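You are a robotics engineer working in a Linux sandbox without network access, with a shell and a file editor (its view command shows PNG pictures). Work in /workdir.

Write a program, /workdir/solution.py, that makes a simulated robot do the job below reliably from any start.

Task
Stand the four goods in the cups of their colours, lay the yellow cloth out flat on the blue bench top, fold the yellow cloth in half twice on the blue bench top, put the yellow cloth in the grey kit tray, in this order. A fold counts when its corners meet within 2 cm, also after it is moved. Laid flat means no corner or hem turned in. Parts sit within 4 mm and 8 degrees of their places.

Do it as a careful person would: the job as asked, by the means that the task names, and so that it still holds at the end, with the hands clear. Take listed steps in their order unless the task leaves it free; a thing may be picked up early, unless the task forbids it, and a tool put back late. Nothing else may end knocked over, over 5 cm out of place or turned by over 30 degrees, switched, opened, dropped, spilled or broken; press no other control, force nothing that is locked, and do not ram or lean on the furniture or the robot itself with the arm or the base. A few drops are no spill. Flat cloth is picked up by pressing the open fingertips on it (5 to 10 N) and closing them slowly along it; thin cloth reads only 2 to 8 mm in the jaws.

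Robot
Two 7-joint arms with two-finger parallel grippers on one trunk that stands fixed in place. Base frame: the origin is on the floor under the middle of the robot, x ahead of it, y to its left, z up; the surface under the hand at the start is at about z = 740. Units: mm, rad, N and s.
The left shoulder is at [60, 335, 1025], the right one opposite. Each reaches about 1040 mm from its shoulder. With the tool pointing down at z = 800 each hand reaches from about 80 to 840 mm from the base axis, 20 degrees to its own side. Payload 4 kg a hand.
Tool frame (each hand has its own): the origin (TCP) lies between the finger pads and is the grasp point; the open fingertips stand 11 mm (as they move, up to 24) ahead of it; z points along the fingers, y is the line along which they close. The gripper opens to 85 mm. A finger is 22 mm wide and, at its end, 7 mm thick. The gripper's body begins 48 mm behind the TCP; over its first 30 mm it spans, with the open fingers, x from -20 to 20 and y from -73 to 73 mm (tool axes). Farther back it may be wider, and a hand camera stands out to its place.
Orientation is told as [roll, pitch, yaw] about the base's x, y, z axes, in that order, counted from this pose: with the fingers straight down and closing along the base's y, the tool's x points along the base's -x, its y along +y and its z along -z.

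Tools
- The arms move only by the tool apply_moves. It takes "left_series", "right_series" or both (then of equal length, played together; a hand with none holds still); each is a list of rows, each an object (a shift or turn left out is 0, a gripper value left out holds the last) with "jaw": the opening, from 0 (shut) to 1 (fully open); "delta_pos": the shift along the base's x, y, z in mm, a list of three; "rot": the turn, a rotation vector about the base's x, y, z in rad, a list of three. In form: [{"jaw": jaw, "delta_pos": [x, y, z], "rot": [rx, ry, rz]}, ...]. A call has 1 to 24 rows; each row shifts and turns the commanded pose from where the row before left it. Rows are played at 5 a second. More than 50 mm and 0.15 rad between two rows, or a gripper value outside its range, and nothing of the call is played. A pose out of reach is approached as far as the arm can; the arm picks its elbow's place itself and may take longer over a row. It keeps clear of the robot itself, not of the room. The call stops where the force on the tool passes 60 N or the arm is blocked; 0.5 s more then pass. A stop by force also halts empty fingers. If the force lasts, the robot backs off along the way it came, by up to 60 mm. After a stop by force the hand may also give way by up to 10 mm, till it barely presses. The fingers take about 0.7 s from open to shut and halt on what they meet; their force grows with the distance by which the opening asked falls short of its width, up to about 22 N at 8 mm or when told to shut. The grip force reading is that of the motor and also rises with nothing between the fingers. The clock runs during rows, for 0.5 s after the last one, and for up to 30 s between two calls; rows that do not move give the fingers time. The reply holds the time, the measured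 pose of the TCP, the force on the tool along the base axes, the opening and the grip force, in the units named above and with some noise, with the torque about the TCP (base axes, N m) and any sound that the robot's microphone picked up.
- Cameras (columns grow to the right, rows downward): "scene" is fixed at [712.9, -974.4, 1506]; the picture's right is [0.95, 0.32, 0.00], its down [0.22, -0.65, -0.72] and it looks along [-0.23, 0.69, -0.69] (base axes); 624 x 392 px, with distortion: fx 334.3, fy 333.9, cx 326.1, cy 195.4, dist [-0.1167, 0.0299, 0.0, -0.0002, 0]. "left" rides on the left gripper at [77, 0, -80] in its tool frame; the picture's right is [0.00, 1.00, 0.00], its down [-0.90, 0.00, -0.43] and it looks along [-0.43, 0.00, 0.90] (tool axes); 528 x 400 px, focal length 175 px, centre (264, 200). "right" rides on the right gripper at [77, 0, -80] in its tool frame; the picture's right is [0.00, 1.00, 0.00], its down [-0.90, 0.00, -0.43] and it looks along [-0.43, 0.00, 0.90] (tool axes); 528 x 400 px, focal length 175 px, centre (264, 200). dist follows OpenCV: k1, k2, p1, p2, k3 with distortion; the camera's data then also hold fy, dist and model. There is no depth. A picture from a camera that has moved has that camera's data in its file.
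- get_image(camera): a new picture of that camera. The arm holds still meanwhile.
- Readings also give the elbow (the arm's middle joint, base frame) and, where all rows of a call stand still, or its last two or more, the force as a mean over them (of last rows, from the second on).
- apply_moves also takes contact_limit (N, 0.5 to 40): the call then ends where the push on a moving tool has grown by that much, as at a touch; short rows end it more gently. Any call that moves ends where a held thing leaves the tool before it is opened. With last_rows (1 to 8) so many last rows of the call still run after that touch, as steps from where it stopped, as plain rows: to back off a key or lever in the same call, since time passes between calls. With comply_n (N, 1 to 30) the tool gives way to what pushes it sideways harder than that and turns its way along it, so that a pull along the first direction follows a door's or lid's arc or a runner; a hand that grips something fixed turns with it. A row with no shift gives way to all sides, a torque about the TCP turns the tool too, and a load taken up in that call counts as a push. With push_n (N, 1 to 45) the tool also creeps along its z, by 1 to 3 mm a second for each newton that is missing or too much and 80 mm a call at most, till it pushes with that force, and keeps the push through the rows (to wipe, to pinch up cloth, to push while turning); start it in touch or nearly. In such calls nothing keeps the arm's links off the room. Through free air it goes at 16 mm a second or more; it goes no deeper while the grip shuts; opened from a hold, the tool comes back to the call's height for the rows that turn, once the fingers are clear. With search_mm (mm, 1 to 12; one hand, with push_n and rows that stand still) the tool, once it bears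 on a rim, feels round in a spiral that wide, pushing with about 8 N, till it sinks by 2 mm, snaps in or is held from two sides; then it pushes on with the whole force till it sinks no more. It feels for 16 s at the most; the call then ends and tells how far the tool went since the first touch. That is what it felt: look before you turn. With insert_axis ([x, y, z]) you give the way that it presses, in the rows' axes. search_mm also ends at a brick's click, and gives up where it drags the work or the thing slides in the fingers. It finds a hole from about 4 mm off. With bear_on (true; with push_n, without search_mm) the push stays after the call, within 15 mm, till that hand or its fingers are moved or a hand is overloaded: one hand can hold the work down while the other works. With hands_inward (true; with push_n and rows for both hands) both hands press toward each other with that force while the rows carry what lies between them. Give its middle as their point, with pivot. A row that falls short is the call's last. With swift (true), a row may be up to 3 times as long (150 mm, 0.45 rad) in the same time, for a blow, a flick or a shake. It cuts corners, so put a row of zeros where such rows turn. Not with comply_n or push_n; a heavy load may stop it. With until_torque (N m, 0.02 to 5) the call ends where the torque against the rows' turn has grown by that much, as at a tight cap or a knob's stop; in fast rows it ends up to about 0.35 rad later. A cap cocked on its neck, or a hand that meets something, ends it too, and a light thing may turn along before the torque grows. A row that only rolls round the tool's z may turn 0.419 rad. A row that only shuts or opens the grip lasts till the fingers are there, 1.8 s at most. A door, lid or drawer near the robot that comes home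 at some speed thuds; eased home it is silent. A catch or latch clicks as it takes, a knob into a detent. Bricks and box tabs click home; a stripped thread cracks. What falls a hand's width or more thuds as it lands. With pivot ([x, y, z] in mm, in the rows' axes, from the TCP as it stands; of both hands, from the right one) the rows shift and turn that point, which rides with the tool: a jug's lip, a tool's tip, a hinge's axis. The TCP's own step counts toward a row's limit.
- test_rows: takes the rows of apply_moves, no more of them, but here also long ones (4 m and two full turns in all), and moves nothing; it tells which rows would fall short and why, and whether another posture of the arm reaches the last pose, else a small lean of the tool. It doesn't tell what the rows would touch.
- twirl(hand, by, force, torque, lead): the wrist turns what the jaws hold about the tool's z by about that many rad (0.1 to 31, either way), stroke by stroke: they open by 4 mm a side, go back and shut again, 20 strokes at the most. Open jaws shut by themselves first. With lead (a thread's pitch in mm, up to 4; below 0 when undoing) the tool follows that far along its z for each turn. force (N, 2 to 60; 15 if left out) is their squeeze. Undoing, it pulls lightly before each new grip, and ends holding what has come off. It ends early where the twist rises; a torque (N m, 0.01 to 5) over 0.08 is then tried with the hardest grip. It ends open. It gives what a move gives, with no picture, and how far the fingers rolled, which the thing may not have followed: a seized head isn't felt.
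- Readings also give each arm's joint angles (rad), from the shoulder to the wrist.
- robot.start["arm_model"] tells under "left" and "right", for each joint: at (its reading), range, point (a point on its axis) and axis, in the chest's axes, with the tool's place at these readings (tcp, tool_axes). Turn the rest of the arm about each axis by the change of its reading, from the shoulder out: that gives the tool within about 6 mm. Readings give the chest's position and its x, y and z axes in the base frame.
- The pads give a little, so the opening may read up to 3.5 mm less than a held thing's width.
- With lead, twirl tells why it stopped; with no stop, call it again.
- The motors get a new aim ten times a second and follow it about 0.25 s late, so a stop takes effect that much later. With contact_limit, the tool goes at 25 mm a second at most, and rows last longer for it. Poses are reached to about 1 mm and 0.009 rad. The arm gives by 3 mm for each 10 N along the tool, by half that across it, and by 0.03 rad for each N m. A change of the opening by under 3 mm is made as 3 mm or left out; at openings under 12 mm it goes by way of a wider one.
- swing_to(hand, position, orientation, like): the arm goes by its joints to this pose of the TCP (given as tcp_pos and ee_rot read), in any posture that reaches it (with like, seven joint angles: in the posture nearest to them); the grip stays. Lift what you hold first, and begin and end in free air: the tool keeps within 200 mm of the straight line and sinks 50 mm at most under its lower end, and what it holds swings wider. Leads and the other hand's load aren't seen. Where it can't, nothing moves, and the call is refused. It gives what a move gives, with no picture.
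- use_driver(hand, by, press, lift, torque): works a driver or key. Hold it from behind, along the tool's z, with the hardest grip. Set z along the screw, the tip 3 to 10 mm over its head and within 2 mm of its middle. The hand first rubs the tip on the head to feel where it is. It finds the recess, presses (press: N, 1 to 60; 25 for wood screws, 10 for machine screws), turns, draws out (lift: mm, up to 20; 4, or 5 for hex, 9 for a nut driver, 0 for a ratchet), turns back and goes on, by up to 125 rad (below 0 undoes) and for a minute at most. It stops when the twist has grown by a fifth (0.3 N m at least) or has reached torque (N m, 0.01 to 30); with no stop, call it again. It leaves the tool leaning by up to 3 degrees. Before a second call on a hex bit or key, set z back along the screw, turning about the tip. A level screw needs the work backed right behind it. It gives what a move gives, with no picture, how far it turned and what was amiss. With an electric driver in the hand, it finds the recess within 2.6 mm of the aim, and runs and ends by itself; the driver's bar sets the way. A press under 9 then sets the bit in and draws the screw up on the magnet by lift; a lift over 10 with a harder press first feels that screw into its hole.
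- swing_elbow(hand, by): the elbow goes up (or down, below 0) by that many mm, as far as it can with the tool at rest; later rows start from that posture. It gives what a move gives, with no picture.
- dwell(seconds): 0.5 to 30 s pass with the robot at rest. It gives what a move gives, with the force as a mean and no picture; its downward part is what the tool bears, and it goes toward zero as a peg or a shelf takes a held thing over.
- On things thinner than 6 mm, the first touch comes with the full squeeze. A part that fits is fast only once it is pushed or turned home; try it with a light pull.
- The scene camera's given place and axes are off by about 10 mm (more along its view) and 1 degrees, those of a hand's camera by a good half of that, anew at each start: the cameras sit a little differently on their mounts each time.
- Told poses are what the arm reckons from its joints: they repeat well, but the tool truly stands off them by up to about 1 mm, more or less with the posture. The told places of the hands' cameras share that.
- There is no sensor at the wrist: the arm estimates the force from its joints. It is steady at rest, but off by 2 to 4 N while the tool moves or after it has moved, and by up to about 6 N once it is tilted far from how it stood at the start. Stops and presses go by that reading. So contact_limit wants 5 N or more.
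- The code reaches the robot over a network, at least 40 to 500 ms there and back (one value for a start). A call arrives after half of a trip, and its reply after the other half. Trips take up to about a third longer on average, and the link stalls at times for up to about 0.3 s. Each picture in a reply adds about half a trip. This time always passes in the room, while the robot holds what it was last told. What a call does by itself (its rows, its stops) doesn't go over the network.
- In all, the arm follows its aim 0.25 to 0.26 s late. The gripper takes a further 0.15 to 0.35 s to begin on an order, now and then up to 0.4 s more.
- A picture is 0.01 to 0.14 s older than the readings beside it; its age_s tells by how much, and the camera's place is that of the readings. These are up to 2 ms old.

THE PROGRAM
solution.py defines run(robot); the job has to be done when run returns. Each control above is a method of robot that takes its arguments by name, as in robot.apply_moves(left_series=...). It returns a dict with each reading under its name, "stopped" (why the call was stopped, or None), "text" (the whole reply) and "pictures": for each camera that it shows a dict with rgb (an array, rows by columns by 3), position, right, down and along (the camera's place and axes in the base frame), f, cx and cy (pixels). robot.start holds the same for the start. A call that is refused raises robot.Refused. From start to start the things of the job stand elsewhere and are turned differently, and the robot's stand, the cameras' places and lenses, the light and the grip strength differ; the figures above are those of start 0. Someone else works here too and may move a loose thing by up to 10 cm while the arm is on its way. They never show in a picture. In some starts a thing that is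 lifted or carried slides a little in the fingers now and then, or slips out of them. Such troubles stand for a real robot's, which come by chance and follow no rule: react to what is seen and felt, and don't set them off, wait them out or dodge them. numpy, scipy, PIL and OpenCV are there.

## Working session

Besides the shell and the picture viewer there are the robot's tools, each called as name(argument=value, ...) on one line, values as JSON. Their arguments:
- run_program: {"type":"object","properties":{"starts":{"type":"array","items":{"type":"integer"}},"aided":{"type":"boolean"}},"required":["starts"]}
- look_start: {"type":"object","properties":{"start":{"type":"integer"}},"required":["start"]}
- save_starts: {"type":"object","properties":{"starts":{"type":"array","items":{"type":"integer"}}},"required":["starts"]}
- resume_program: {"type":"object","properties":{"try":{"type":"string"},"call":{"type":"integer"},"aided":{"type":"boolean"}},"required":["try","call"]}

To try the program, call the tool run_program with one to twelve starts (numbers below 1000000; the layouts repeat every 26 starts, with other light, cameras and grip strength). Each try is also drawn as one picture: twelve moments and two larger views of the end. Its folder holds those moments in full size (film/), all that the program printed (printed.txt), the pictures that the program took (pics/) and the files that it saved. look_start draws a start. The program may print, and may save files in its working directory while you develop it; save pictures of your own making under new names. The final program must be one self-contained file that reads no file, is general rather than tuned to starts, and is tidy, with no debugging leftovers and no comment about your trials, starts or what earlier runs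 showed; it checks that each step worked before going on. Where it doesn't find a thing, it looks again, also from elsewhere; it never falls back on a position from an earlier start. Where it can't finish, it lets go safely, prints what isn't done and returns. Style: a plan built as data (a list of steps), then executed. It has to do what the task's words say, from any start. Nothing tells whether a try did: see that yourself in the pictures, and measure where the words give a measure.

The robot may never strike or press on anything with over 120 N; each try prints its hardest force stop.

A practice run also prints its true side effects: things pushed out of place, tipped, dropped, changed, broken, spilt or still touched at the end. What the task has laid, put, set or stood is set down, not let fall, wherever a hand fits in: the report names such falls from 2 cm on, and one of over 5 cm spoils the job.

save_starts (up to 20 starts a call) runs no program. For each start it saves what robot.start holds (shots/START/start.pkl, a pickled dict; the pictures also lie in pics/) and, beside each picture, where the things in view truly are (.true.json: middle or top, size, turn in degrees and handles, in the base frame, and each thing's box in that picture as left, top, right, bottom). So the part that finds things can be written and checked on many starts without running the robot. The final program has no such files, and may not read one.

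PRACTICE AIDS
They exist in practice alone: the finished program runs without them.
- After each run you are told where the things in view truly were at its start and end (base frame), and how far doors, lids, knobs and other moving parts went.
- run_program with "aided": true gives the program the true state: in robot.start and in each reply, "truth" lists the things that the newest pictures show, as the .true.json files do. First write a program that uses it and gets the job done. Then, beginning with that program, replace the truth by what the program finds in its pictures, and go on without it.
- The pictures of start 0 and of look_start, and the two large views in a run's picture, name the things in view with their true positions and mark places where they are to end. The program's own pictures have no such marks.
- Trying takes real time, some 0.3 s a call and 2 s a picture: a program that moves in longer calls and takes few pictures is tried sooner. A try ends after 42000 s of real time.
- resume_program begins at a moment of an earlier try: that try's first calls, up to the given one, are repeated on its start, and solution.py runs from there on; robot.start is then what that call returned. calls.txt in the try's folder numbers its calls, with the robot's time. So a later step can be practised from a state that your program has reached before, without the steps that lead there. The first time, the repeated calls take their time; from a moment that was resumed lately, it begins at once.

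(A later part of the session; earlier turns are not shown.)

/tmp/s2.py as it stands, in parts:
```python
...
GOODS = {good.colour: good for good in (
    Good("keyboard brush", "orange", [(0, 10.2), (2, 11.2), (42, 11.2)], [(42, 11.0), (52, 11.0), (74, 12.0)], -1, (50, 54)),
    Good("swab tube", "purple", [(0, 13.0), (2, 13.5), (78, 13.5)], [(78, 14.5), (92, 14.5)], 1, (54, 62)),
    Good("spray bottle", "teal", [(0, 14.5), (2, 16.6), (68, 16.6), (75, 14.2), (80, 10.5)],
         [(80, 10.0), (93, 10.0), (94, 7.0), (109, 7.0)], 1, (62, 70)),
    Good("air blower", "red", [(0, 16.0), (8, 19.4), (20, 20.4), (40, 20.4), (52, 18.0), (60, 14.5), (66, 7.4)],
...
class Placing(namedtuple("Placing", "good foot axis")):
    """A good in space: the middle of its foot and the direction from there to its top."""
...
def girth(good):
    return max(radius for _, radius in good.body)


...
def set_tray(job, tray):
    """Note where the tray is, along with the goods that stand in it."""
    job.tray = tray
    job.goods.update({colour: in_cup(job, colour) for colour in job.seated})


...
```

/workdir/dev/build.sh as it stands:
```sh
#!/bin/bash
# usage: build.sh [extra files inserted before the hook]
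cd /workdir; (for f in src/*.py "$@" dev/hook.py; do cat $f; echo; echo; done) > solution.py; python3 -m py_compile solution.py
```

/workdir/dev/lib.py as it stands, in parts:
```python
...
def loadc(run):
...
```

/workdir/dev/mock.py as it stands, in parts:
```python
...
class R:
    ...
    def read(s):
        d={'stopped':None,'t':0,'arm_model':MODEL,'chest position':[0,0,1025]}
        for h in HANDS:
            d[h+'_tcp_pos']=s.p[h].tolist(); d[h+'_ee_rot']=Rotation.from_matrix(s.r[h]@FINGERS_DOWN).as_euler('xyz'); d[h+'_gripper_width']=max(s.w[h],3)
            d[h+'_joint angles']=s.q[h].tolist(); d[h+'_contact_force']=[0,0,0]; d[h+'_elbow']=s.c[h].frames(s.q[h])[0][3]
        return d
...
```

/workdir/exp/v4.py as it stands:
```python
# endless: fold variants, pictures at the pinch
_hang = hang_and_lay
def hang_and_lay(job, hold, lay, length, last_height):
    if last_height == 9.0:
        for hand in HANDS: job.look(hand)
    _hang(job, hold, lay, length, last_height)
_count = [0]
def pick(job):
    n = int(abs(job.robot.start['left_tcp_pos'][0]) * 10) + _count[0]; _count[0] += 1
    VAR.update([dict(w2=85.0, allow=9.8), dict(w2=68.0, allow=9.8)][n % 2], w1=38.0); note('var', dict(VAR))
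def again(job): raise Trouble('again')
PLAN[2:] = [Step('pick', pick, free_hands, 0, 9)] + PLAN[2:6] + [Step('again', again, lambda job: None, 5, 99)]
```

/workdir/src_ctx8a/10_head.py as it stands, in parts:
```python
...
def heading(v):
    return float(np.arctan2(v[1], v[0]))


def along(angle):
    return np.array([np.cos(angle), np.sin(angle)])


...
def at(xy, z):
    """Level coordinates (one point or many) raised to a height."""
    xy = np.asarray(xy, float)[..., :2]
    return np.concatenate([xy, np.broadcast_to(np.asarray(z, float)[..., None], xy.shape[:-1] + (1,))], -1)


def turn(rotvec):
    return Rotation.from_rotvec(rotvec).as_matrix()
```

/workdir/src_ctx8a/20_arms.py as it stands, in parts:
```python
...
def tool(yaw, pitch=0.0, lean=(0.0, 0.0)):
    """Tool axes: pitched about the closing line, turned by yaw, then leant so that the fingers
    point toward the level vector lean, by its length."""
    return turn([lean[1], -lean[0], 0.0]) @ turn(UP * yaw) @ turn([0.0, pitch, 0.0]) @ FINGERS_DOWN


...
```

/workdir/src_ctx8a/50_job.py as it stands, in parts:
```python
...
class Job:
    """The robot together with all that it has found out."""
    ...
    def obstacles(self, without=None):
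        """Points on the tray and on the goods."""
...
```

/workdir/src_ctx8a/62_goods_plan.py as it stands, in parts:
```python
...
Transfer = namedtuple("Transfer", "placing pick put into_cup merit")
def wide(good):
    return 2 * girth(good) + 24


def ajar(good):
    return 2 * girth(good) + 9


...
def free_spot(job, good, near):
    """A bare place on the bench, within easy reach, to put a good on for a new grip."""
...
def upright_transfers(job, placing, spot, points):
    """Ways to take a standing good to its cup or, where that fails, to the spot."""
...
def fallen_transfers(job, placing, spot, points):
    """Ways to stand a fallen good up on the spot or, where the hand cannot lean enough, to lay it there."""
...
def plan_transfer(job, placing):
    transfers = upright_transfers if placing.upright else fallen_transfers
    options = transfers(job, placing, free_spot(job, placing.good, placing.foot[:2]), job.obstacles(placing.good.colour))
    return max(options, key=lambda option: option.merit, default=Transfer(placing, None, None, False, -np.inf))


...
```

```bash
cd /workdir && cat src/60_goods.py src/62_goods_plan.py src/64_goods_move.py
```

```text
# ---------------------------------------------------------------- keeping track of the tray and the goods

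CARRIER = "right"


def in_cup(job, colour):
    return standing(GOODS[colour], job.tray.cup(colour), TRAY_FLOOR_Z)


def set_tray(job, tray):
    """Note where the tray is, along with the goods that stand in it."""
    job.tray = tray
    job.goods.update({colour: in_cup(job, colour) for colour in job.seated})


def see_tray(job, view, held=None):
    """Update the tray's place from a picture. Returns whether the cups were where they were expected."""
    placings = [in_cup(job, colour) for colour in job.seated] + ([held] if held else [])
    hidden = sum(silhouette(view, p._replace(foot=p.foot + UP * max(CUP_RIM_Z - p.foot[2], 0))) for p in placings)
    tray = refit_tray(view, job.tray, hidden)
    debug("tray", tray, job.tray)
    if tray:
        set_tray(job, tray)
    return bool(tray)


def find_tray(job):
    """Look at the tray from above and follow it if it has been shifted."""
    for z, twist in ((1000.0, 0.3), (930.0, 1.5), (1060.0, 0.9), (950.0, 2.8), (900.0, 0.3)):
        middle = job.tray.point(CUP_ROW / 2, 0)
        view = job.look_from(CARRIER, viewpoint(CARRIER, middle, z, facing(CARRIER, middle, twist), 0.1))
        if see_tray(job, view):
            return
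        set_tray(job, match_tray(view, job.tray) or job.tray)
        if see_tray(job, view):
            return
    raise Trouble("the tray was not found again")


def sight_of(job, view, colour):
    return Sight(view, GOODS[colour], job.bench, job.tray)


def shows_seated(job, view, colour):
    """Whether a picture from the side shows the good upright in its cup: by its body above the rim or,
    where little of that shows, by its colour filling the cup's mouth."""
    sight, cup = sight_of(job, view, colour), job.tray.cup(colour)
    if len(sight.pixels) >= 40:
        return sight.left_out(in_cup(job, colour), 2) < 0.1
    mouth = cup + CUPS[colour][1] * (0.25 * unit(view.eye[:2] - cup) + np.r_[0.15 * circle(6), 0.35 * circle(12)])
    return sample(view.mask(colour), view.project(at(mouth, CUP_RIM_Z))).mean() > 0.8


def examine(job, colour, place):
    """Look at a good from several sides to tell how it stands or lies."""
    sights = []
    poses = [viewpoint(CARRIER, place, TRAVEL_Z + 15, facing(CARRIER, place, twist)) for twist in (0.2, 1.4, 2.6, 3.8, 4.9)]
    for pose in [pose for pose in poses if job.wall_gap(pose) > 15]:
        sights += filter(None, [sight_of(job, job.look_from(CARRIER, pose), colour)])
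        placing = locate_good(sights) if len(sights) >= 3 else None
        if placing:
            debug("examined", placing.foot, placing.axis)
            floor = TRAY_FLOOR_Z if job.tray.distance(placing.foot) < 0 else BENCH_Z
            return standing(placing.good, placing.middle, floor) if placing.upright and placing.foot[2] < floor + 8 else placing
    return None


def find_goods(job, colours, views):
    """Note where these goods are: from the given pictures if they show them standing, else by searching
    the bench and examining what shows their colour."""
    job.lost |= set(colours)
    tours = itertools.chain(bench_tour(job), bench_tour(job, 900.0))
    patience = {colour: 2 for colour in colours}
    while views:
        for colour in job.lost & set(colours):
            sights = sorted(filter(None, (sight_of(job, view, colour) for view in views)), key=lambda s: -s.sure.sum())
            placing = next(filter(None, (spot_standing(sight, job.tray) for sight in sights[:2])), None)
            if sights and not placing and patience[colour]:
                patience[colour] -= 1
                placing = examine(job, colour, sights[0].place())
            if placing:
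                job.goods[colour] = placing
                job.lost.remove(colour)
        views = list(itertools.islice(tours, 1)) if job.lost & set(colours) else []


def check_cups(job):
    """Look at the row of cups from the side, note which goods stand in them, and find the others."""
    yaws = job.tray.yaw + np.array([-0.5, -0.15, 0.3, np.pi - 0.5, np.pi, np.pi + 0.5])
    poses = [Pose(at(job.tray.point(CUP_ROW, 0) - 70 * along(yaw), TRAVEL_Z + 20), tool(yaw), JAW_MAX) for yaw in yaws]
    seated = set()
    for pose in [pose for pose in poses if ease(CARRIER, pose.pos, pose.rot) > 0 and job.wall_gap(pose) > 15][:3]:
        view = job.look_from(CARRIER, pose)
        if not see_tray(job, view):
            find_tray(job)
        seated |= {colour for colour in GOODS if shows_seated(job, view, colour)}
        debug("check", seated)
        if job.seated <= seated:
            break
    job.seated = seated
    job.lost -= seated
    set_tray(job, job.tray)
    find_goods(job, set(GOODS) - seated, job.views[-3:])
# ---------------------------------------------------------------- planning how to move a good

# A way to move a good: the hand's pose where it takes it and where it lets go, and whether that is the cup.
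Transfer = namedtuple("Transfer", "placing pick put into_cup merit")


def wide(good):
    return 2 * girth(good) + 24


def ajar(good):
    return 2 * girth(good) + 9


def grip_height(good, pitch):
    """The lowest grip that keeps the fingertips above the cup's rim and the palm clear of the good's top."""
    for height in np.arange(good.grip[0], good.grip[1] + 1, 2.0):
        pose = Pose(UP * height, tool(0.0, pitch), 2 * girth(good))
        if hand_corners(pose)[:, 2].min() > 24 and hand_gap(pose, standing(good, [0, 0], 0.0).cloud(), slice(5)) > 4:
            return height
    return None


def pose_merit(job, pose, points, heap=()):
    """How safe and easy a pose is, along with the straight way up from it; 0 is the least to accept."""
    points = points[np.linalg.norm(points[:, :2] - pose.pos[:2], axis=1) < 230]
    high = pose._replace(pos=pose.pos + 90 * UP)
    merit = min(14.0, ease(CARRIER, pose.pos, pose.rot), ease(CARRIER, high.pos, high.rot))
    if merit >= 0:
        merit = min(merit, job.wall_gap(pose) - 15, hand_gap(pose, heap) + 4)
    for lift in (0, 25, 55):
        if merit >= 0:
            merit = min(merit, hand_gap(pose._replace(pos=pose.pos + lift * UP), points) - 2.5)
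    return merit


def best_yaw(job, pose, pivot, points, heap=()):
    """The pose turned about the upright line through pivot to its best yaw, as (merit, pose)."""
    spins = [turn(UP * (facing(CARRIER, pivot[:2], twist) - yaw_of(pose.rot))) for twist in np.arange(0.25, 5.2, 0.2)]
    poses = [Pose(pivot + spin @ (pose.pos - pivot), spin @ pose.rot, pose.jaw) for spin in spins]
    merits = [pose_merit(job, pose, points, heap) for pose in poses]
    best = max(range(len(poses)), key=lambda k: merits[k] - 0.05 * abs(k - 6) - 50 * (merits[k] < 0))
    return merits[best], poses[best]


def free_spot(job, good, near):
    """A bare place on the bench, within easy reach, to put a good on for a new grip."""
    bench = job.bench
    grid = np.stack(np.meshgrid(np.arange(max(bench.near + 90, 380), min(bench.far - 130, 660), 20.0),
                                np.arange(bench.right + 70, 80, 20.0)), -1).reshape(-1, 2)
    taken = np.concatenate([job.obstacles(good.colour), job.heap])[::3, :2]
    room = np.minimum(np.linalg.norm(grid[:, None] - taken, axis=2).min(1), job.tray.distance(grid))
    return grid[np.argmax(np.minimum(room, 90) - 0.08 * np.linalg.norm(grid - near, axis=1))]


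def upright_transfers(job, placing, spot, points):
    """Ways to take a standing good to its cup or, where that fails, to the spot."""
    good = placing.good
    for pitch in (0.0, 0.3, -0.3, 0.5, -0.5, 0.7, -0.7, 0.9, -0.9):
        height = grip_height(good, pitch)
        if height is None:
            continue
        hand = Pose(placing.point(height), tool(0.0, pitch), wide(good))
        pick_merit, pick = best_yaw(job, hand, hand.pos, points, job.heap)
        cost = 5 * abs(pitch) + 0.6 * (height - good.grip[0])
        for target, into_cup in ((in_cup(job, good.colour), True), (standing(good, spot), False)):
            hand = hand._replace(pos=target.point(height), jaw=ajar(good) if into_cup else wide(good))
            merit, put = best_yaw(job, hand, hand.pos, points, () if into_cup else job.heap)
            merit = min(0.4 * pick_merit, merit)
            yield Transfer(placing, pick, put, into_cup, merit - cost - 30 * (not into_cup) - 100 * (merit < 0))
            if merit >= 0 or pick_merit < 0:
                break


def fallen_transfers(job, placing, spot, points):
    """Ways to stand a fallen good up on the spot or, where the hand cannot lean enough, to lay it there."""
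    good, slope = placing.good, np.arcsin(placing.axis[2])
    floor = TRAY_FLOOR_Z if job.tray.distance(placing.middle) < 0 else BENCH_Z
    upward = unit(UP - placing.axis * placing.axis[2])
    for lean, way, opening in itertools.product((0.8, 0.55, 1.0, 0.3, 0.0, -0.4), (1, -1), (wide(good), ajar(good) + 3)):
        rot = tool(heading(placing.axis) + (np.pi if way < 0 else 0.0), way * lean)
        corners = hand_corners(Pose(np.zeros(3), rot, 2 * girth(good)))
        start = placing.point(min(good.body[-1][0] - 12, 40.0))
        picks = [Pose(start - rot[:, 2] * ((corners @ upward).min() + dip) / (rot[:, 2] @ upward), rot, opening)
                 for dip in (13.0, 10.0, 7.5, 5.0)]
        picks = [(pose_merit(job, pick, points, job.heap) + 1.5, pick) for pick in picks
                 if pick.pos[2] + corners[:, 2].min() > floor + 2]
        if not picks:
            continue
        pick_merit, pick = next((entry for entry in picks if entry[0] >= 0), picks[-1])
        stands = lean + slope > 0.5
        swing = turn(unit(np.cross(placing.axis, UP)) * (stands * np.pi / 2 - slope))
        rest = Placing(good, at(spot, BENCH_Z + girth(good) * (not stands)), swing @ placing.axis)
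        hand = Pose(rest.foot + swing @ (pick.pos - placing.foot), swing @ rot, wide(good))
        merit, put = best_yaw(job, hand, rest.middle, points, job.heap) if pick_merit >= 0 else (pick_merit, hand)
        merit = min(merit, pick_merit, 4.0)
        cost = 30 + 20 * (not stands) + 5 * abs(lean + slope - 0.8) + (wide(good) - opening) / 4
        yield Transfer(placing, pick, put, False, merit - cost - 100 * (merit < 0))


def plan_transfer(job, placing):
    transfers = upright_transfers if placing.upright else fallen_transfers
    options = transfers(job, placing, free_spot(job, placing.good, placing.foot[:2]), job.obstacles(placing.good.colour))
    return max(options, key=lambda option: option.merit, default=Transfer(placing, None, None, False, -np.inf))


def segment_gaps(start, end, points):
    """Level distances from each of the points to each of the segments from start to end."""
    start, end = np.broadcast_arrays(np.atleast_2d(start), np.atleast_2d(end))
    way, offsets = (end - start)[:, None], points[:, :2] - start[:, None]
    share = np.clip((offsets * way).sum(2) / ((way ** 2).sum(2) + 1e-9), 0, 1)
    return np.linalg.norm(offsets - share[..., None] * way, axis=2)


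def route(job, start, gates, points, room):
    """The short level way from start by one bend to one of the gates that leaves most room to the points,
    as (bend, gate)."""
    bends = np.stack(np.meshgrid(*[np.arange(-400.0, 401, 40)] * 2), -1).reshape(-1, 2) + start
    bends = bends[(job.bench.margins(bends).min(1) > min(job.bench.margins(start).min() - 1, 70))]
    wanted = np.minimum(room, np.linalg.norm(points[:, :2] - start, axis=1) - 1)
    options = []
    for gate in gates:
        gaps = np.minimum(segment_gaps(start, bends, points), segment_gaps(bends, gate, points))
        cost = (np.linalg.norm(bends - start, axis=1) + np.linalg.norm(bends - gate, axis=1)
                + 30 * np.max(wanted - gaps, axis=1, initial=0.0))
        options.append((cost.min(), bends[cost.argmin()], gate))
    return min(options, key=lambda option: option[0])[1:]


def carry_path(job, held, transfer):
    """Poses, row by row, that carry the held good slowly and as low as what lies on its way allows, so that
    it stays upright if it slips. They end beside its cup, from where the camera sees that, or over its spot."""
    here, put = job.pose(CARRIER), transfer.put
    points = np.concatenate([job.obstacles(held.good.colour), job.heap])
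    start, goal = held.middle[:2], held.carried(here, put)
    sides = sorted((transfer.into_cup * side * put.rot[:, 1] for side in (-80, 80)),
                   key=lambda side: -ease(CARRIER, put.pos + side + 45 * UP, put.rot))
    gates = [(goal.middle + side)[:2] for side in sides[:1 + (ease(CARRIER, put.pos + sides[1] + 45 * UP, put.rot) > -6)]]
    for foot_z in BENCH_Z + np.array([44.0, 70, 100, 135]):
        bend, gate = route(job, start, gates, points[points[:, 2] > foot_z - 10][::3], girth(held.good) + 32)
        first = here.pos + UP * max(foot_z - held.cloud()[:, 2].min(), 0.0)
        last = put.pos + UP * (foot_z - goal.cloud()[:, 2].min())
        first[2] = max(first[2], last[2])
        legs = [Pose(first), Pose(at(bend + here.pos[:2] - start, first[2]), put.rot if norm(bend - start) > norm(gate - bend) else None),
                Pose(last + at(gate - goal.middle[:2], 0.0), put.rot), Pose(last)]
        legs = [{CARRIER: pose, "step": 13} for pose in legs]
        gap = 99.0
        for pose in job.arms.trace(legs)[CARRIER]:
            if norm((pose.pos - here.pos)[:2]) > 8 and norm((pose.pos - last)[:2]) > 8:
                near = points[np.linalg.norm(points[:, :2] - pose.pos[:2], axis=1) < 190]
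                load = held.carried(here, pose).cloud()[::2]
                pose = pose._replace(jaw=here.jaw)
                gap = min(gap, hand_gap(pose, near), job.wall_gap(pose),
                          np.linalg.norm(near[::2, None] - load, axis=2).min(initial=99.0) - 1)
        debug("carry", foot_z, bend, gate, gap)
        if gap > 7:
            break
    return job.arms.trace(legs[:-1])[CARRIER][1:]
# ---------------------------------------------------------------- standing the goods in their cups

class Load:
    """A good in the fingers."""

    def __init__(self, job, placing):
        self.job, self.good, self.grip, self.gripped = job, placing.good, job.pose(CARRIER), placing
        self.slid = 0.0

    def at(self, pose=None):
        return self.gripped.carried(self.grip, pose or self.job.pose(CARRIER))

    @property
    def held(self):
        return self.job.arms.opening(CARRIER) > girth(self.good)

    def check(self):
        """See whether the good has slid down in the fingers, and raise the hand by as much. Returns the picture."""
        job, placing = self.job, self.at()
        view = job.look(CARRIER)
        sight = sight_of(job, view, self.good.colour)
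        if not self.held:
            raise Trouble("it slipped out of the fingers")
        if sight and placing.foot[2] > BENCH_Z:
            slides = np.arange(0.0, min(placing.foot[2] - BENCH_Z, 60.0), 2.0)
            misfits = np.array([sight.misfit(placing._replace(foot=placing.foot - slide * UP)) for slide in slides])
            slide = slides[np.argmin(misfits + 0.0015 * slides)]
            debug("slide", slide, misfits[0], misfits.min(), job.arms.opening(CARRIER))
            if slide > 6:
                self.gripped = placing._replace(foot=placing.foot - slide * UP).carried(job.pose(CARRIER), self.grip)
                self.slid += slide
                job.go({CARRIER: Pose(job.arms.pos(CARRIER) + slide * UP), "step": 13})
        return view

    def lower(self, floor):
        """Lower the good until it bears on something. Returns how far above the floor it then seems to be."""
        def gap():
            return self.at().cloud()[:, 2].min() - floor

        for _ in range(3):
            before = gap()
            touched = self.job.arms.move({CARRIER: Pose(self.job.arms.pos(CARRIER) - UP * (before + 6)), "step": 5},
                                         contact_limit=6.0)
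            if not self.held:
                raise Trouble("it slipped out of the fingers")
            if gap() < 3 or not touched or before - gap() < 1.5:
                break
        return gap()


def take(job, transfer):
    """Close in on the good, checking its place on the way, and grip it. Returns None if it was not there."""
    placing, pick = transfer.placing, transfer.pick
    good = placing.good
    stations = [above(pick), pick]
    if placing.upright and pick.rot[2, 0] > 0.1:
        # Pitched like this, the camera would look straight down on the good's head and miss its body.
        rot = tool(yaw_of(pick.rot))
        stations.insert(0, drawn_in(CARRIER, above(Pose(pick.pos + 25 * rot[:, 0], rot, pick.jaw))))
    view = job.look_from(CARRIER, stations[0])
    for index in range(len(stations)):
        view = job.look(CARRIER) if index else view
        seen = refit_good(sight_of(job, view, good.colour), placing)
        debug("seen", seen and seen.foot, bare_share(view, placing))
        if seen and norm(seen.middle - placing.middle) < 7 and seen.axis @ placing.axis > 0.99:
            if abs(unit(view.eye - placing.middle) @ placing.axis) < 0.96:
                stations = [station._replace(pos=station.pos + seen.middle - placing.middle) for station in stations]
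                placing = seen
        elif seen or bare_share(view, placing) > 0.25:
            job.go(job.rise(CARRIER))
            find_goods(job, [good.colour], [view])
            return None
        goal = stations[min(index + 1, len(stations) - 1)]
        if norm(goal.pos - job.arms.pos(CARRIER)) > 1.2:
            job.go({CARRIER: Pose(at(goal.pos, max(job.arms.pos(CARRIER)[2], goal.pos[2])), goal.rot)},
                   {CARRIER: goal, "step": 25}, {})
    job.go({CARRIER: Pose(jaw=2 * girth(good) + 6)}, {CARRIER: Pose(jaw=0.0), "rows": 3})
    here = job.pose(CARRIER)
    closing = here.rot[:, 1]
    load = Load(job, Placing(good, placing.foot - closing * (closing @ (placing.foot - here.pos)),
                             unit(placing.axis - closing * (closing @ placing.axis))))
    if not load.held:
        raise Trouble("the fingers missed it")
    return load


def carry(job, load, transfer):
    """Take the load to where its transfer nearly ends, checking it before it crosses the tray's wall.
    Returns the picture from there."""
    path = carry_path(job, load.at(), transfer)
    distances = np.array([job.tray.distance(load.at(pose).middle) for pose in path])
    wall = int(np.argmax(distances < girth(load.good) + 22))
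    for part in filter(None, (path[:wall], path[wall:])):
        job.go(*({CARRIER: pose._replace(pos=pose.pos + load.slid * UP)} for pose in part), {})
        view = load.check()
    return view


def put_down(job, load, transfer):
    """Carry the load to where the transfer ends and set it down there."""
    view = carry(job, load, transfer)
    if not transfer.into_cup:
        load.lower(BENCH_Z)
        return
    if not see_tray(job, view, load.at()):
        raise Trouble("the cups are not where they were")
    here = job.pose(CARRIER)
    rot = turn(np.cross(load.at().axis, UP)) @ here.rot
    shift = in_cup(job, load.good.colour).point(34.0) - load.at(Pose(here.pos, rot)).foot
    job.go({CARRIER: Pose(here.pos + at(shift, max(shift[2], 0.0)), rot), "step": 13}, {CARRIER: Pose(here.pos + shift), "step": 13}, {})
    gap = load.lower(TRAY_FLOOR_Z)
    debug("gap", gap, job.arms.force(CARRIER))
    if 7 < gap < 30:
        job.arms.move({CARRIER: Pose(), "rows": 3}, push_n=6.0, search_mm=5.0, insert_axis=[0.0, 0.0, -1.0])
        gap = load.at().foot[2] - TRAY_FLOOR_Z
        debug("searched", gap)
    if gap > 15:
        raise Trouble("it does not go into its cup")


def put_back(job, load):
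    """Set a good that is still in the fingers down where it was taken."""
    here, grip = job.pose(CARRIER), load.grip
    high = max(here.pos[2] + 100, grip.pos[2] + load.slid + 150)
    floor = load.gripped.cloud()[:, 2].min() + load.slid
    job.go({CARRIER: Pose(at(here.pos, high)), "step": 20}, {CARRIER: Pose(at(grip.pos, high), grip.rot), "step": 20},
           {CARRIER: Pose(grip.pos + (load.slid + 55) * UP), "step": 20})
    load.lower(floor)


def let_go(job, opening):
    """Open the fingers, gently at first, and lift the hand away."""
    job.go({CARRIER: Pose(jaw=min(job.arms.opening(CARRIER) + 12, opening)), "rows": 3}, {CARRIER: Pose(jaw=opening), "rows": 2})
    job.go({**job.rise(CARRIER), "step": 30})


def free_carrier(job):
    """Set down a good that is still in the fingers, where it was taken or else where it is, and lift the hand away."""
    load, job.load = job.load, None
    for set_down in (put_back, lambda *_: load.lower(BENCH_Z)):
        with contextlib.suppress(Trouble):
            if load and load.held:
                set_down(job, load)
            break
    with contextlib.suppress(Trouble):
        let_go(job, wide(load.good) if load else min(job.arms.opening(CARRIER) + 12, JAW_MAX))
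    job.unwind()


def move_good(job, transfer):
    """Carry out a transfer; after a mishap, free the hand and look where things are."""
    good = transfer.placing.good
    try:
        job.load = take(job, transfer)
        if job.load:
            debug("held", job.load.at().foot, job.load.grip.jaw)
            put_down(job, job.load, transfer)
            job.goods[good.colour], job.load = job.load.at(), None
            let_go(job, transfer.put.jaw)
            if transfer.into_cup:
                job.seated.add(good.colour)
            else:
                find_goods(job, [good.colour], [job.look(CARRIER)])
    except Trouble as trouble:
        note(f"The {good.name} needs another try: {trouble}.")
        free_carrier(job)
        check_cups(job)


def stand_goods(job):
    """Stand every good in its cup, shortest first where the others leave room for it."""
    job.go({"left": job.resting("left")})
    find_goods(job, set(GOODS) - job.seated, job.views[-8:])
    fruitless = 0
    for _ in range(14):
        transfers = []
        waiting = [colour for colour in GOODS if colour not in job.lost | job.seated]
        # A good that lies about may be in the others' way, so it comes first.
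        for colour in sorted(waiting, key=lambda colour: job.goods[colour].upright):
            transfers.append(plan_transfer(job, job.goods[colour]))
            if transfers[-1].merit > -80:
                break
        transfer = max(transfers, key=lambda option: option.merit, default=None)
        if transfer and transfer.merit > -145:
            debug("plan", transfer.placing.good.colour, transfer.placing.foot, transfer.placing.axis, transfer.into_cup, transfer.merit, transfer.pick.pos, transfer.pick.rot[:, 2], yaw_of(transfer.pick.rot), yaw_of(transfer.put.rot))
            move_good(job, transfer)
        else:
            check_cups(job)
            fruitless += 1
            if len(job.seated) == len(GOODS):
                return
            if fruitless > 2:
                break
    raise Trouble("not in its cup: " + ", ".join(GOODS[colour].name for colour in GOODS if colour not in job.seated))
```

```bash
cd /workdir && awk '/goods failed/{print; exit} {print}' runs/026_start63/dbg.txt | grep -n "" | sed -n '/blower/,$p' | cut -c1-170 | grep -v get_image | head -90
```

```text
115:## The air blower needs another try: stopped in row 16 (right hand): the held thing left the tool; the commanded pose is now the measured one.
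116:79 t149.0 mv5  r[814, -265, 860] w65.2 F[0, -1, 0] e-235 
117:80 t150.3 mv2  r[814, -264, 896] w65.2 F[-1, -1, 0] e-235 
118:81 t152.8 mv8  r[660, -260, 896] w85.3 F[-2, -1, -2] e-349 
120:    tray [ 615.82 -294.35    0.  ] [ 615.52 -294.11    0.  ]
121:    check {'teal', 'purple', 'orange'}
122:    plan red [ 869.83 -182.15  740.  ] [0. 0. 1.] True -3.09 [ 869.83 -182.15  790.  ] [ 0.46 -0.12 -0.88] -0.26 -1.22
123:83 t156.4 mv8  r[870, -182, 896] w65.2 F[-2, -1, -1] e-254 
125:    seen None 0.99
126:85 t157.9 mv1  r[870, -182, 896] w65.2 F[-2, -1, -1] e-254 
127:86 t159.7 mv4  r[784, -161, 892] w85.3 F[-1, 0, -1] e-263 
128:87 t161.3 swing_elbow {'hand': 'right', 'by': 200.0} r[784, -161, 892] w85.3 F[-1, -1, -2] e-244  right hand out of reach, approached as far as the arm can: row 1
129:88 t162.9 mv4  r[726, -147, 890] w85.3 F[-1, -1, 0] e-249 
131:90 t166.6 mv12  r[732, -138, 889] w85.3 F[-1, -1, -1] e-234 
133:92 t170.4 mv12  r[733, -142, 891] w85.3 F[-2, 0, -1] e-225 
135:    examined [ 842.07 -148.97  761.93] [ 0.07  1.   -0.02]
136:94 t175.3 mv16  r[660, -260, 894] w85.3 F[-2, 0, -1] e-335 
138:    tray [ 615.4  -294.62    0.  ] [ 615.82 -294.35    0.  ]
139:    check {'teal', 'purple', 'orange'}
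140:96 t178.3 mv7  r[729, -146, 890] w85.3 F[0, 0, -2] e-257 
142:98 t181.9 mv12  r[726, -142, 890] w85.3 F[-1, 0, -2] e-246 
144:100 t185.7 mv12  r[726, -145, 890] w85.3 F[-1, 0, -2] e-238 
146:    examined [ 841.72 -148.92  763.1 ] [ 0.07  1.   -0.04]
147:102 t190.7 mv16  r[660, -260, 896] w85.3 F[0, 0, -2] e-355 
149:    tray [ 615.86 -294.64    0.  ] [ 615.4  -294.62    0.  ]
150:    check {'teal', 'purple', 'orange'}
151:104 t193.3 mv2  r[678, -232, 894] w85.3 F[-1, 0, 0] e-340 
152:105 t194.7 swing_elbow {'hand': 'right', 'by': 200.0} r[678, -232, 895] w85.3 F[-1, -1, -2] e-327  right hand out of reach, approached as far as the arm can: row 1
153:106 t196.6 mv5  r[729, -147, 890] w85.3 F[-2, -1, -1] e-261 
155:108 t200.3 mv12  r[726, -141, 890] w85.3 F[-1, -1, -2] e-248 
157:110 t204.8 mv12  r[726, -145, 890] w85.3 F[-2, 0, -2] e-239 
159:    examined [ 841.67 -148.83  763.29] [ 0.08  1.   -0.04]
160:112 t209.3 mv14  r[660, -261, 894] w85.3 F[0, -1, -1] e-359 
161:113 t210.7 swing_elbow {'hand': 'right', 'by': 200.0} r[660, -260, 896] w85.3 F[-1, 0, -2] e-343  right hand out of reach, approached as far as the arm can: row 1
162:114 t211.9 mv2  r[660, -260, 895] w85.3 F[-1, 0, -2] e-343 
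164:    tray [ 615.95 -294.54    0.  ] [ 615.86 -294.64    0.  ]
165:    check {'teal', 'purple', 'orange'}
166:116 t214.6 mv5  r[729, -146, 888] w85.3 F[-1, -1, -2] e-261 
167:117 t216.2 swing_elbow {'hand': 'right', 'by': 200.0} r[729, -146, 890] w85.3 F[0, 0, -2] e-241  right hand out of reach, approached as far as the arm can: row 1
168:118 t217.4 mv2  r[729, -146, 890] w85.3 F[0, 0, -2] e-242 
170:120 t221.1 mv12  r[725, -141, 889] w85.3 F[0, -1, -1] e-229 
172:122 t224.9 mv12  r[726, -145, 890] w85.3 F[-1, -1, -1] e-220 
174:    examined [ 841.54 -148.93  763.11] [ 0.07  1.   -0.04]
175:## goods failed not in its cup: air blower
```

```bash
cd /workdir && python - <<'EOF'
def sub(f,a,b):
    s=open(f).read(); assert s.count(a)==1,(f,a,s.count(a)); open(f,'w').write(s.replace(a,b))
f='src/62_goods_plan.py'
sub(f,'''    for lean, way, opening in itertools.product((0.8, 0.55, 1.0, 0.3, 0.0, -0.4), (1, -1), (wide(good), ajar(good) + 3)):
        rot = tool(heading(placing.axis) + (np.pi if way < 0 else 0.0), way * lean)
''','''    for lean, way, opening in itertools.product((0.8, 0.55, 1.0, 0.3, 0.0, -0.4, -0.7), (1, -1), (wide(good), ajar(good) + 3)):
        rot = turn(roll * placing.axis) @ tool(heading(placing.axis) + (np.pi if way < 0 else 0.0), way * lean)
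''')
sub(f,'''def fallen_transfers(job, placing, spot, points):
    """Ways to stand a fallen good up on the spot or, where the hand cannot lean enough, to lay it there."""''','''def fallen_transfers(job, placing, spot, points, roll):
    """Ways to stand a fallen good up on the spot or, where the hand cannot lean enough, to lay it there,
    with the hand rolled about the good's axis by so much."""''')
sub(f,"(wide(good) - opening) / 4\n","(wide(good) - opening) / 4 + 10 * abs(roll)\n")
sub(f,'''    transfers = upright_transfers if placing.upright else fallen_transfers
    options = transfers(job, placing, free_spot(job, placing.good, placing.foot[:2]), job.obstacles(placing.good.colour))
    return max(options, key=lambda option: option.merit, default=Transfer(placing, None, None, False, -np.inf))
''','''    spot, points = free_spot(job, placing.good, placing.foot[:2]), job.obstacles(placing.good.colour)
    options = [Transfer(placing, None, None, False, -np.inf)]
    if placing.upright:
        options += upright_transfers(job, placing, spot, points)
    else:
        for roll in (0.0, 0.2, -0.2, 0.4, -0.4, 0.6, -0.6):
            options += fallen_transfers(job, placing, spot, points, roll)
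            if max(option.merit for option in options) > -80:
                break
    return max(options, key=lambda option: option.merit)
''')
EOF
cat > dev/t_fallen.py <<'EOF'
import sys; sys.path.insert(0,'/workdir/dev'); from lib import *
L,cams,V,b,t=loadc('026_start63'); print(b,t)
job=Job.__new__(Job); job.bench=b; job.goods={}; job.heap=np.zeros((0,3)); job.seated=set()
set_tray(job,t)
for col in sys.argv[1:]:
  good=GOODS[col]; print(col,girth(good))
  for x in (780,842,900,950):
    s=''
    for y in (-100,-450):
      for a in np.arange(0,6.2,np.pi/2):
        ax=at(along(a),0.0); p=Placing(good,at([x,y],740+girth(good))-45*ax,ax); t0=time.time(); tr=plan_transfer(job,p); s+=' %5.0f'%tr.merit
      s+=' |'
    print(x,s,'%.1fs'%(time.time()-t0))
EOF
python dev/t_fallen.py red purple
```

```text
Bench(near=np.float64(416.1126762885458), far=np.float64(995.432369845505), right=np.float64(-554.955337735524), left=np.float64(544.2013858577529)) Tray(x=np.float64(615.8377873579145), y=np.float64(-294.5926407534954), yaw=np.float64(0.000923578549952835))
red 20.4
780    -52   -52   -26   -28 |   -55   -29   -27   -50 | 0.3s
842    -52   -54   -27   -30 |   -52   -30   -27   -52 | 0.2s
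900    -54   -56   -26   -32 |   -56   -32   -27   -54 | 0.3s
950    -54   -61   -26   -58 |   -54   -56   -28   -57 | 0.2s
purple 13.5
780    -52   -52   -26   -28 |   -52   -29   -27   -50 | 0.2s
842    -52   -54   -27   -30 |   -52   -30   -27   -52 | 0.2s
900    -54   -56   -26   -32 |   -56   -56   -27   -54 | 0.2s
950    -54   -62   -26   -57 |   -54   -54   -28   -56 | 0.2s
```

```bash
cd /workdir && dev/build.sh exp/dbg.py exp/v4.py
```

```text
(no output)
```

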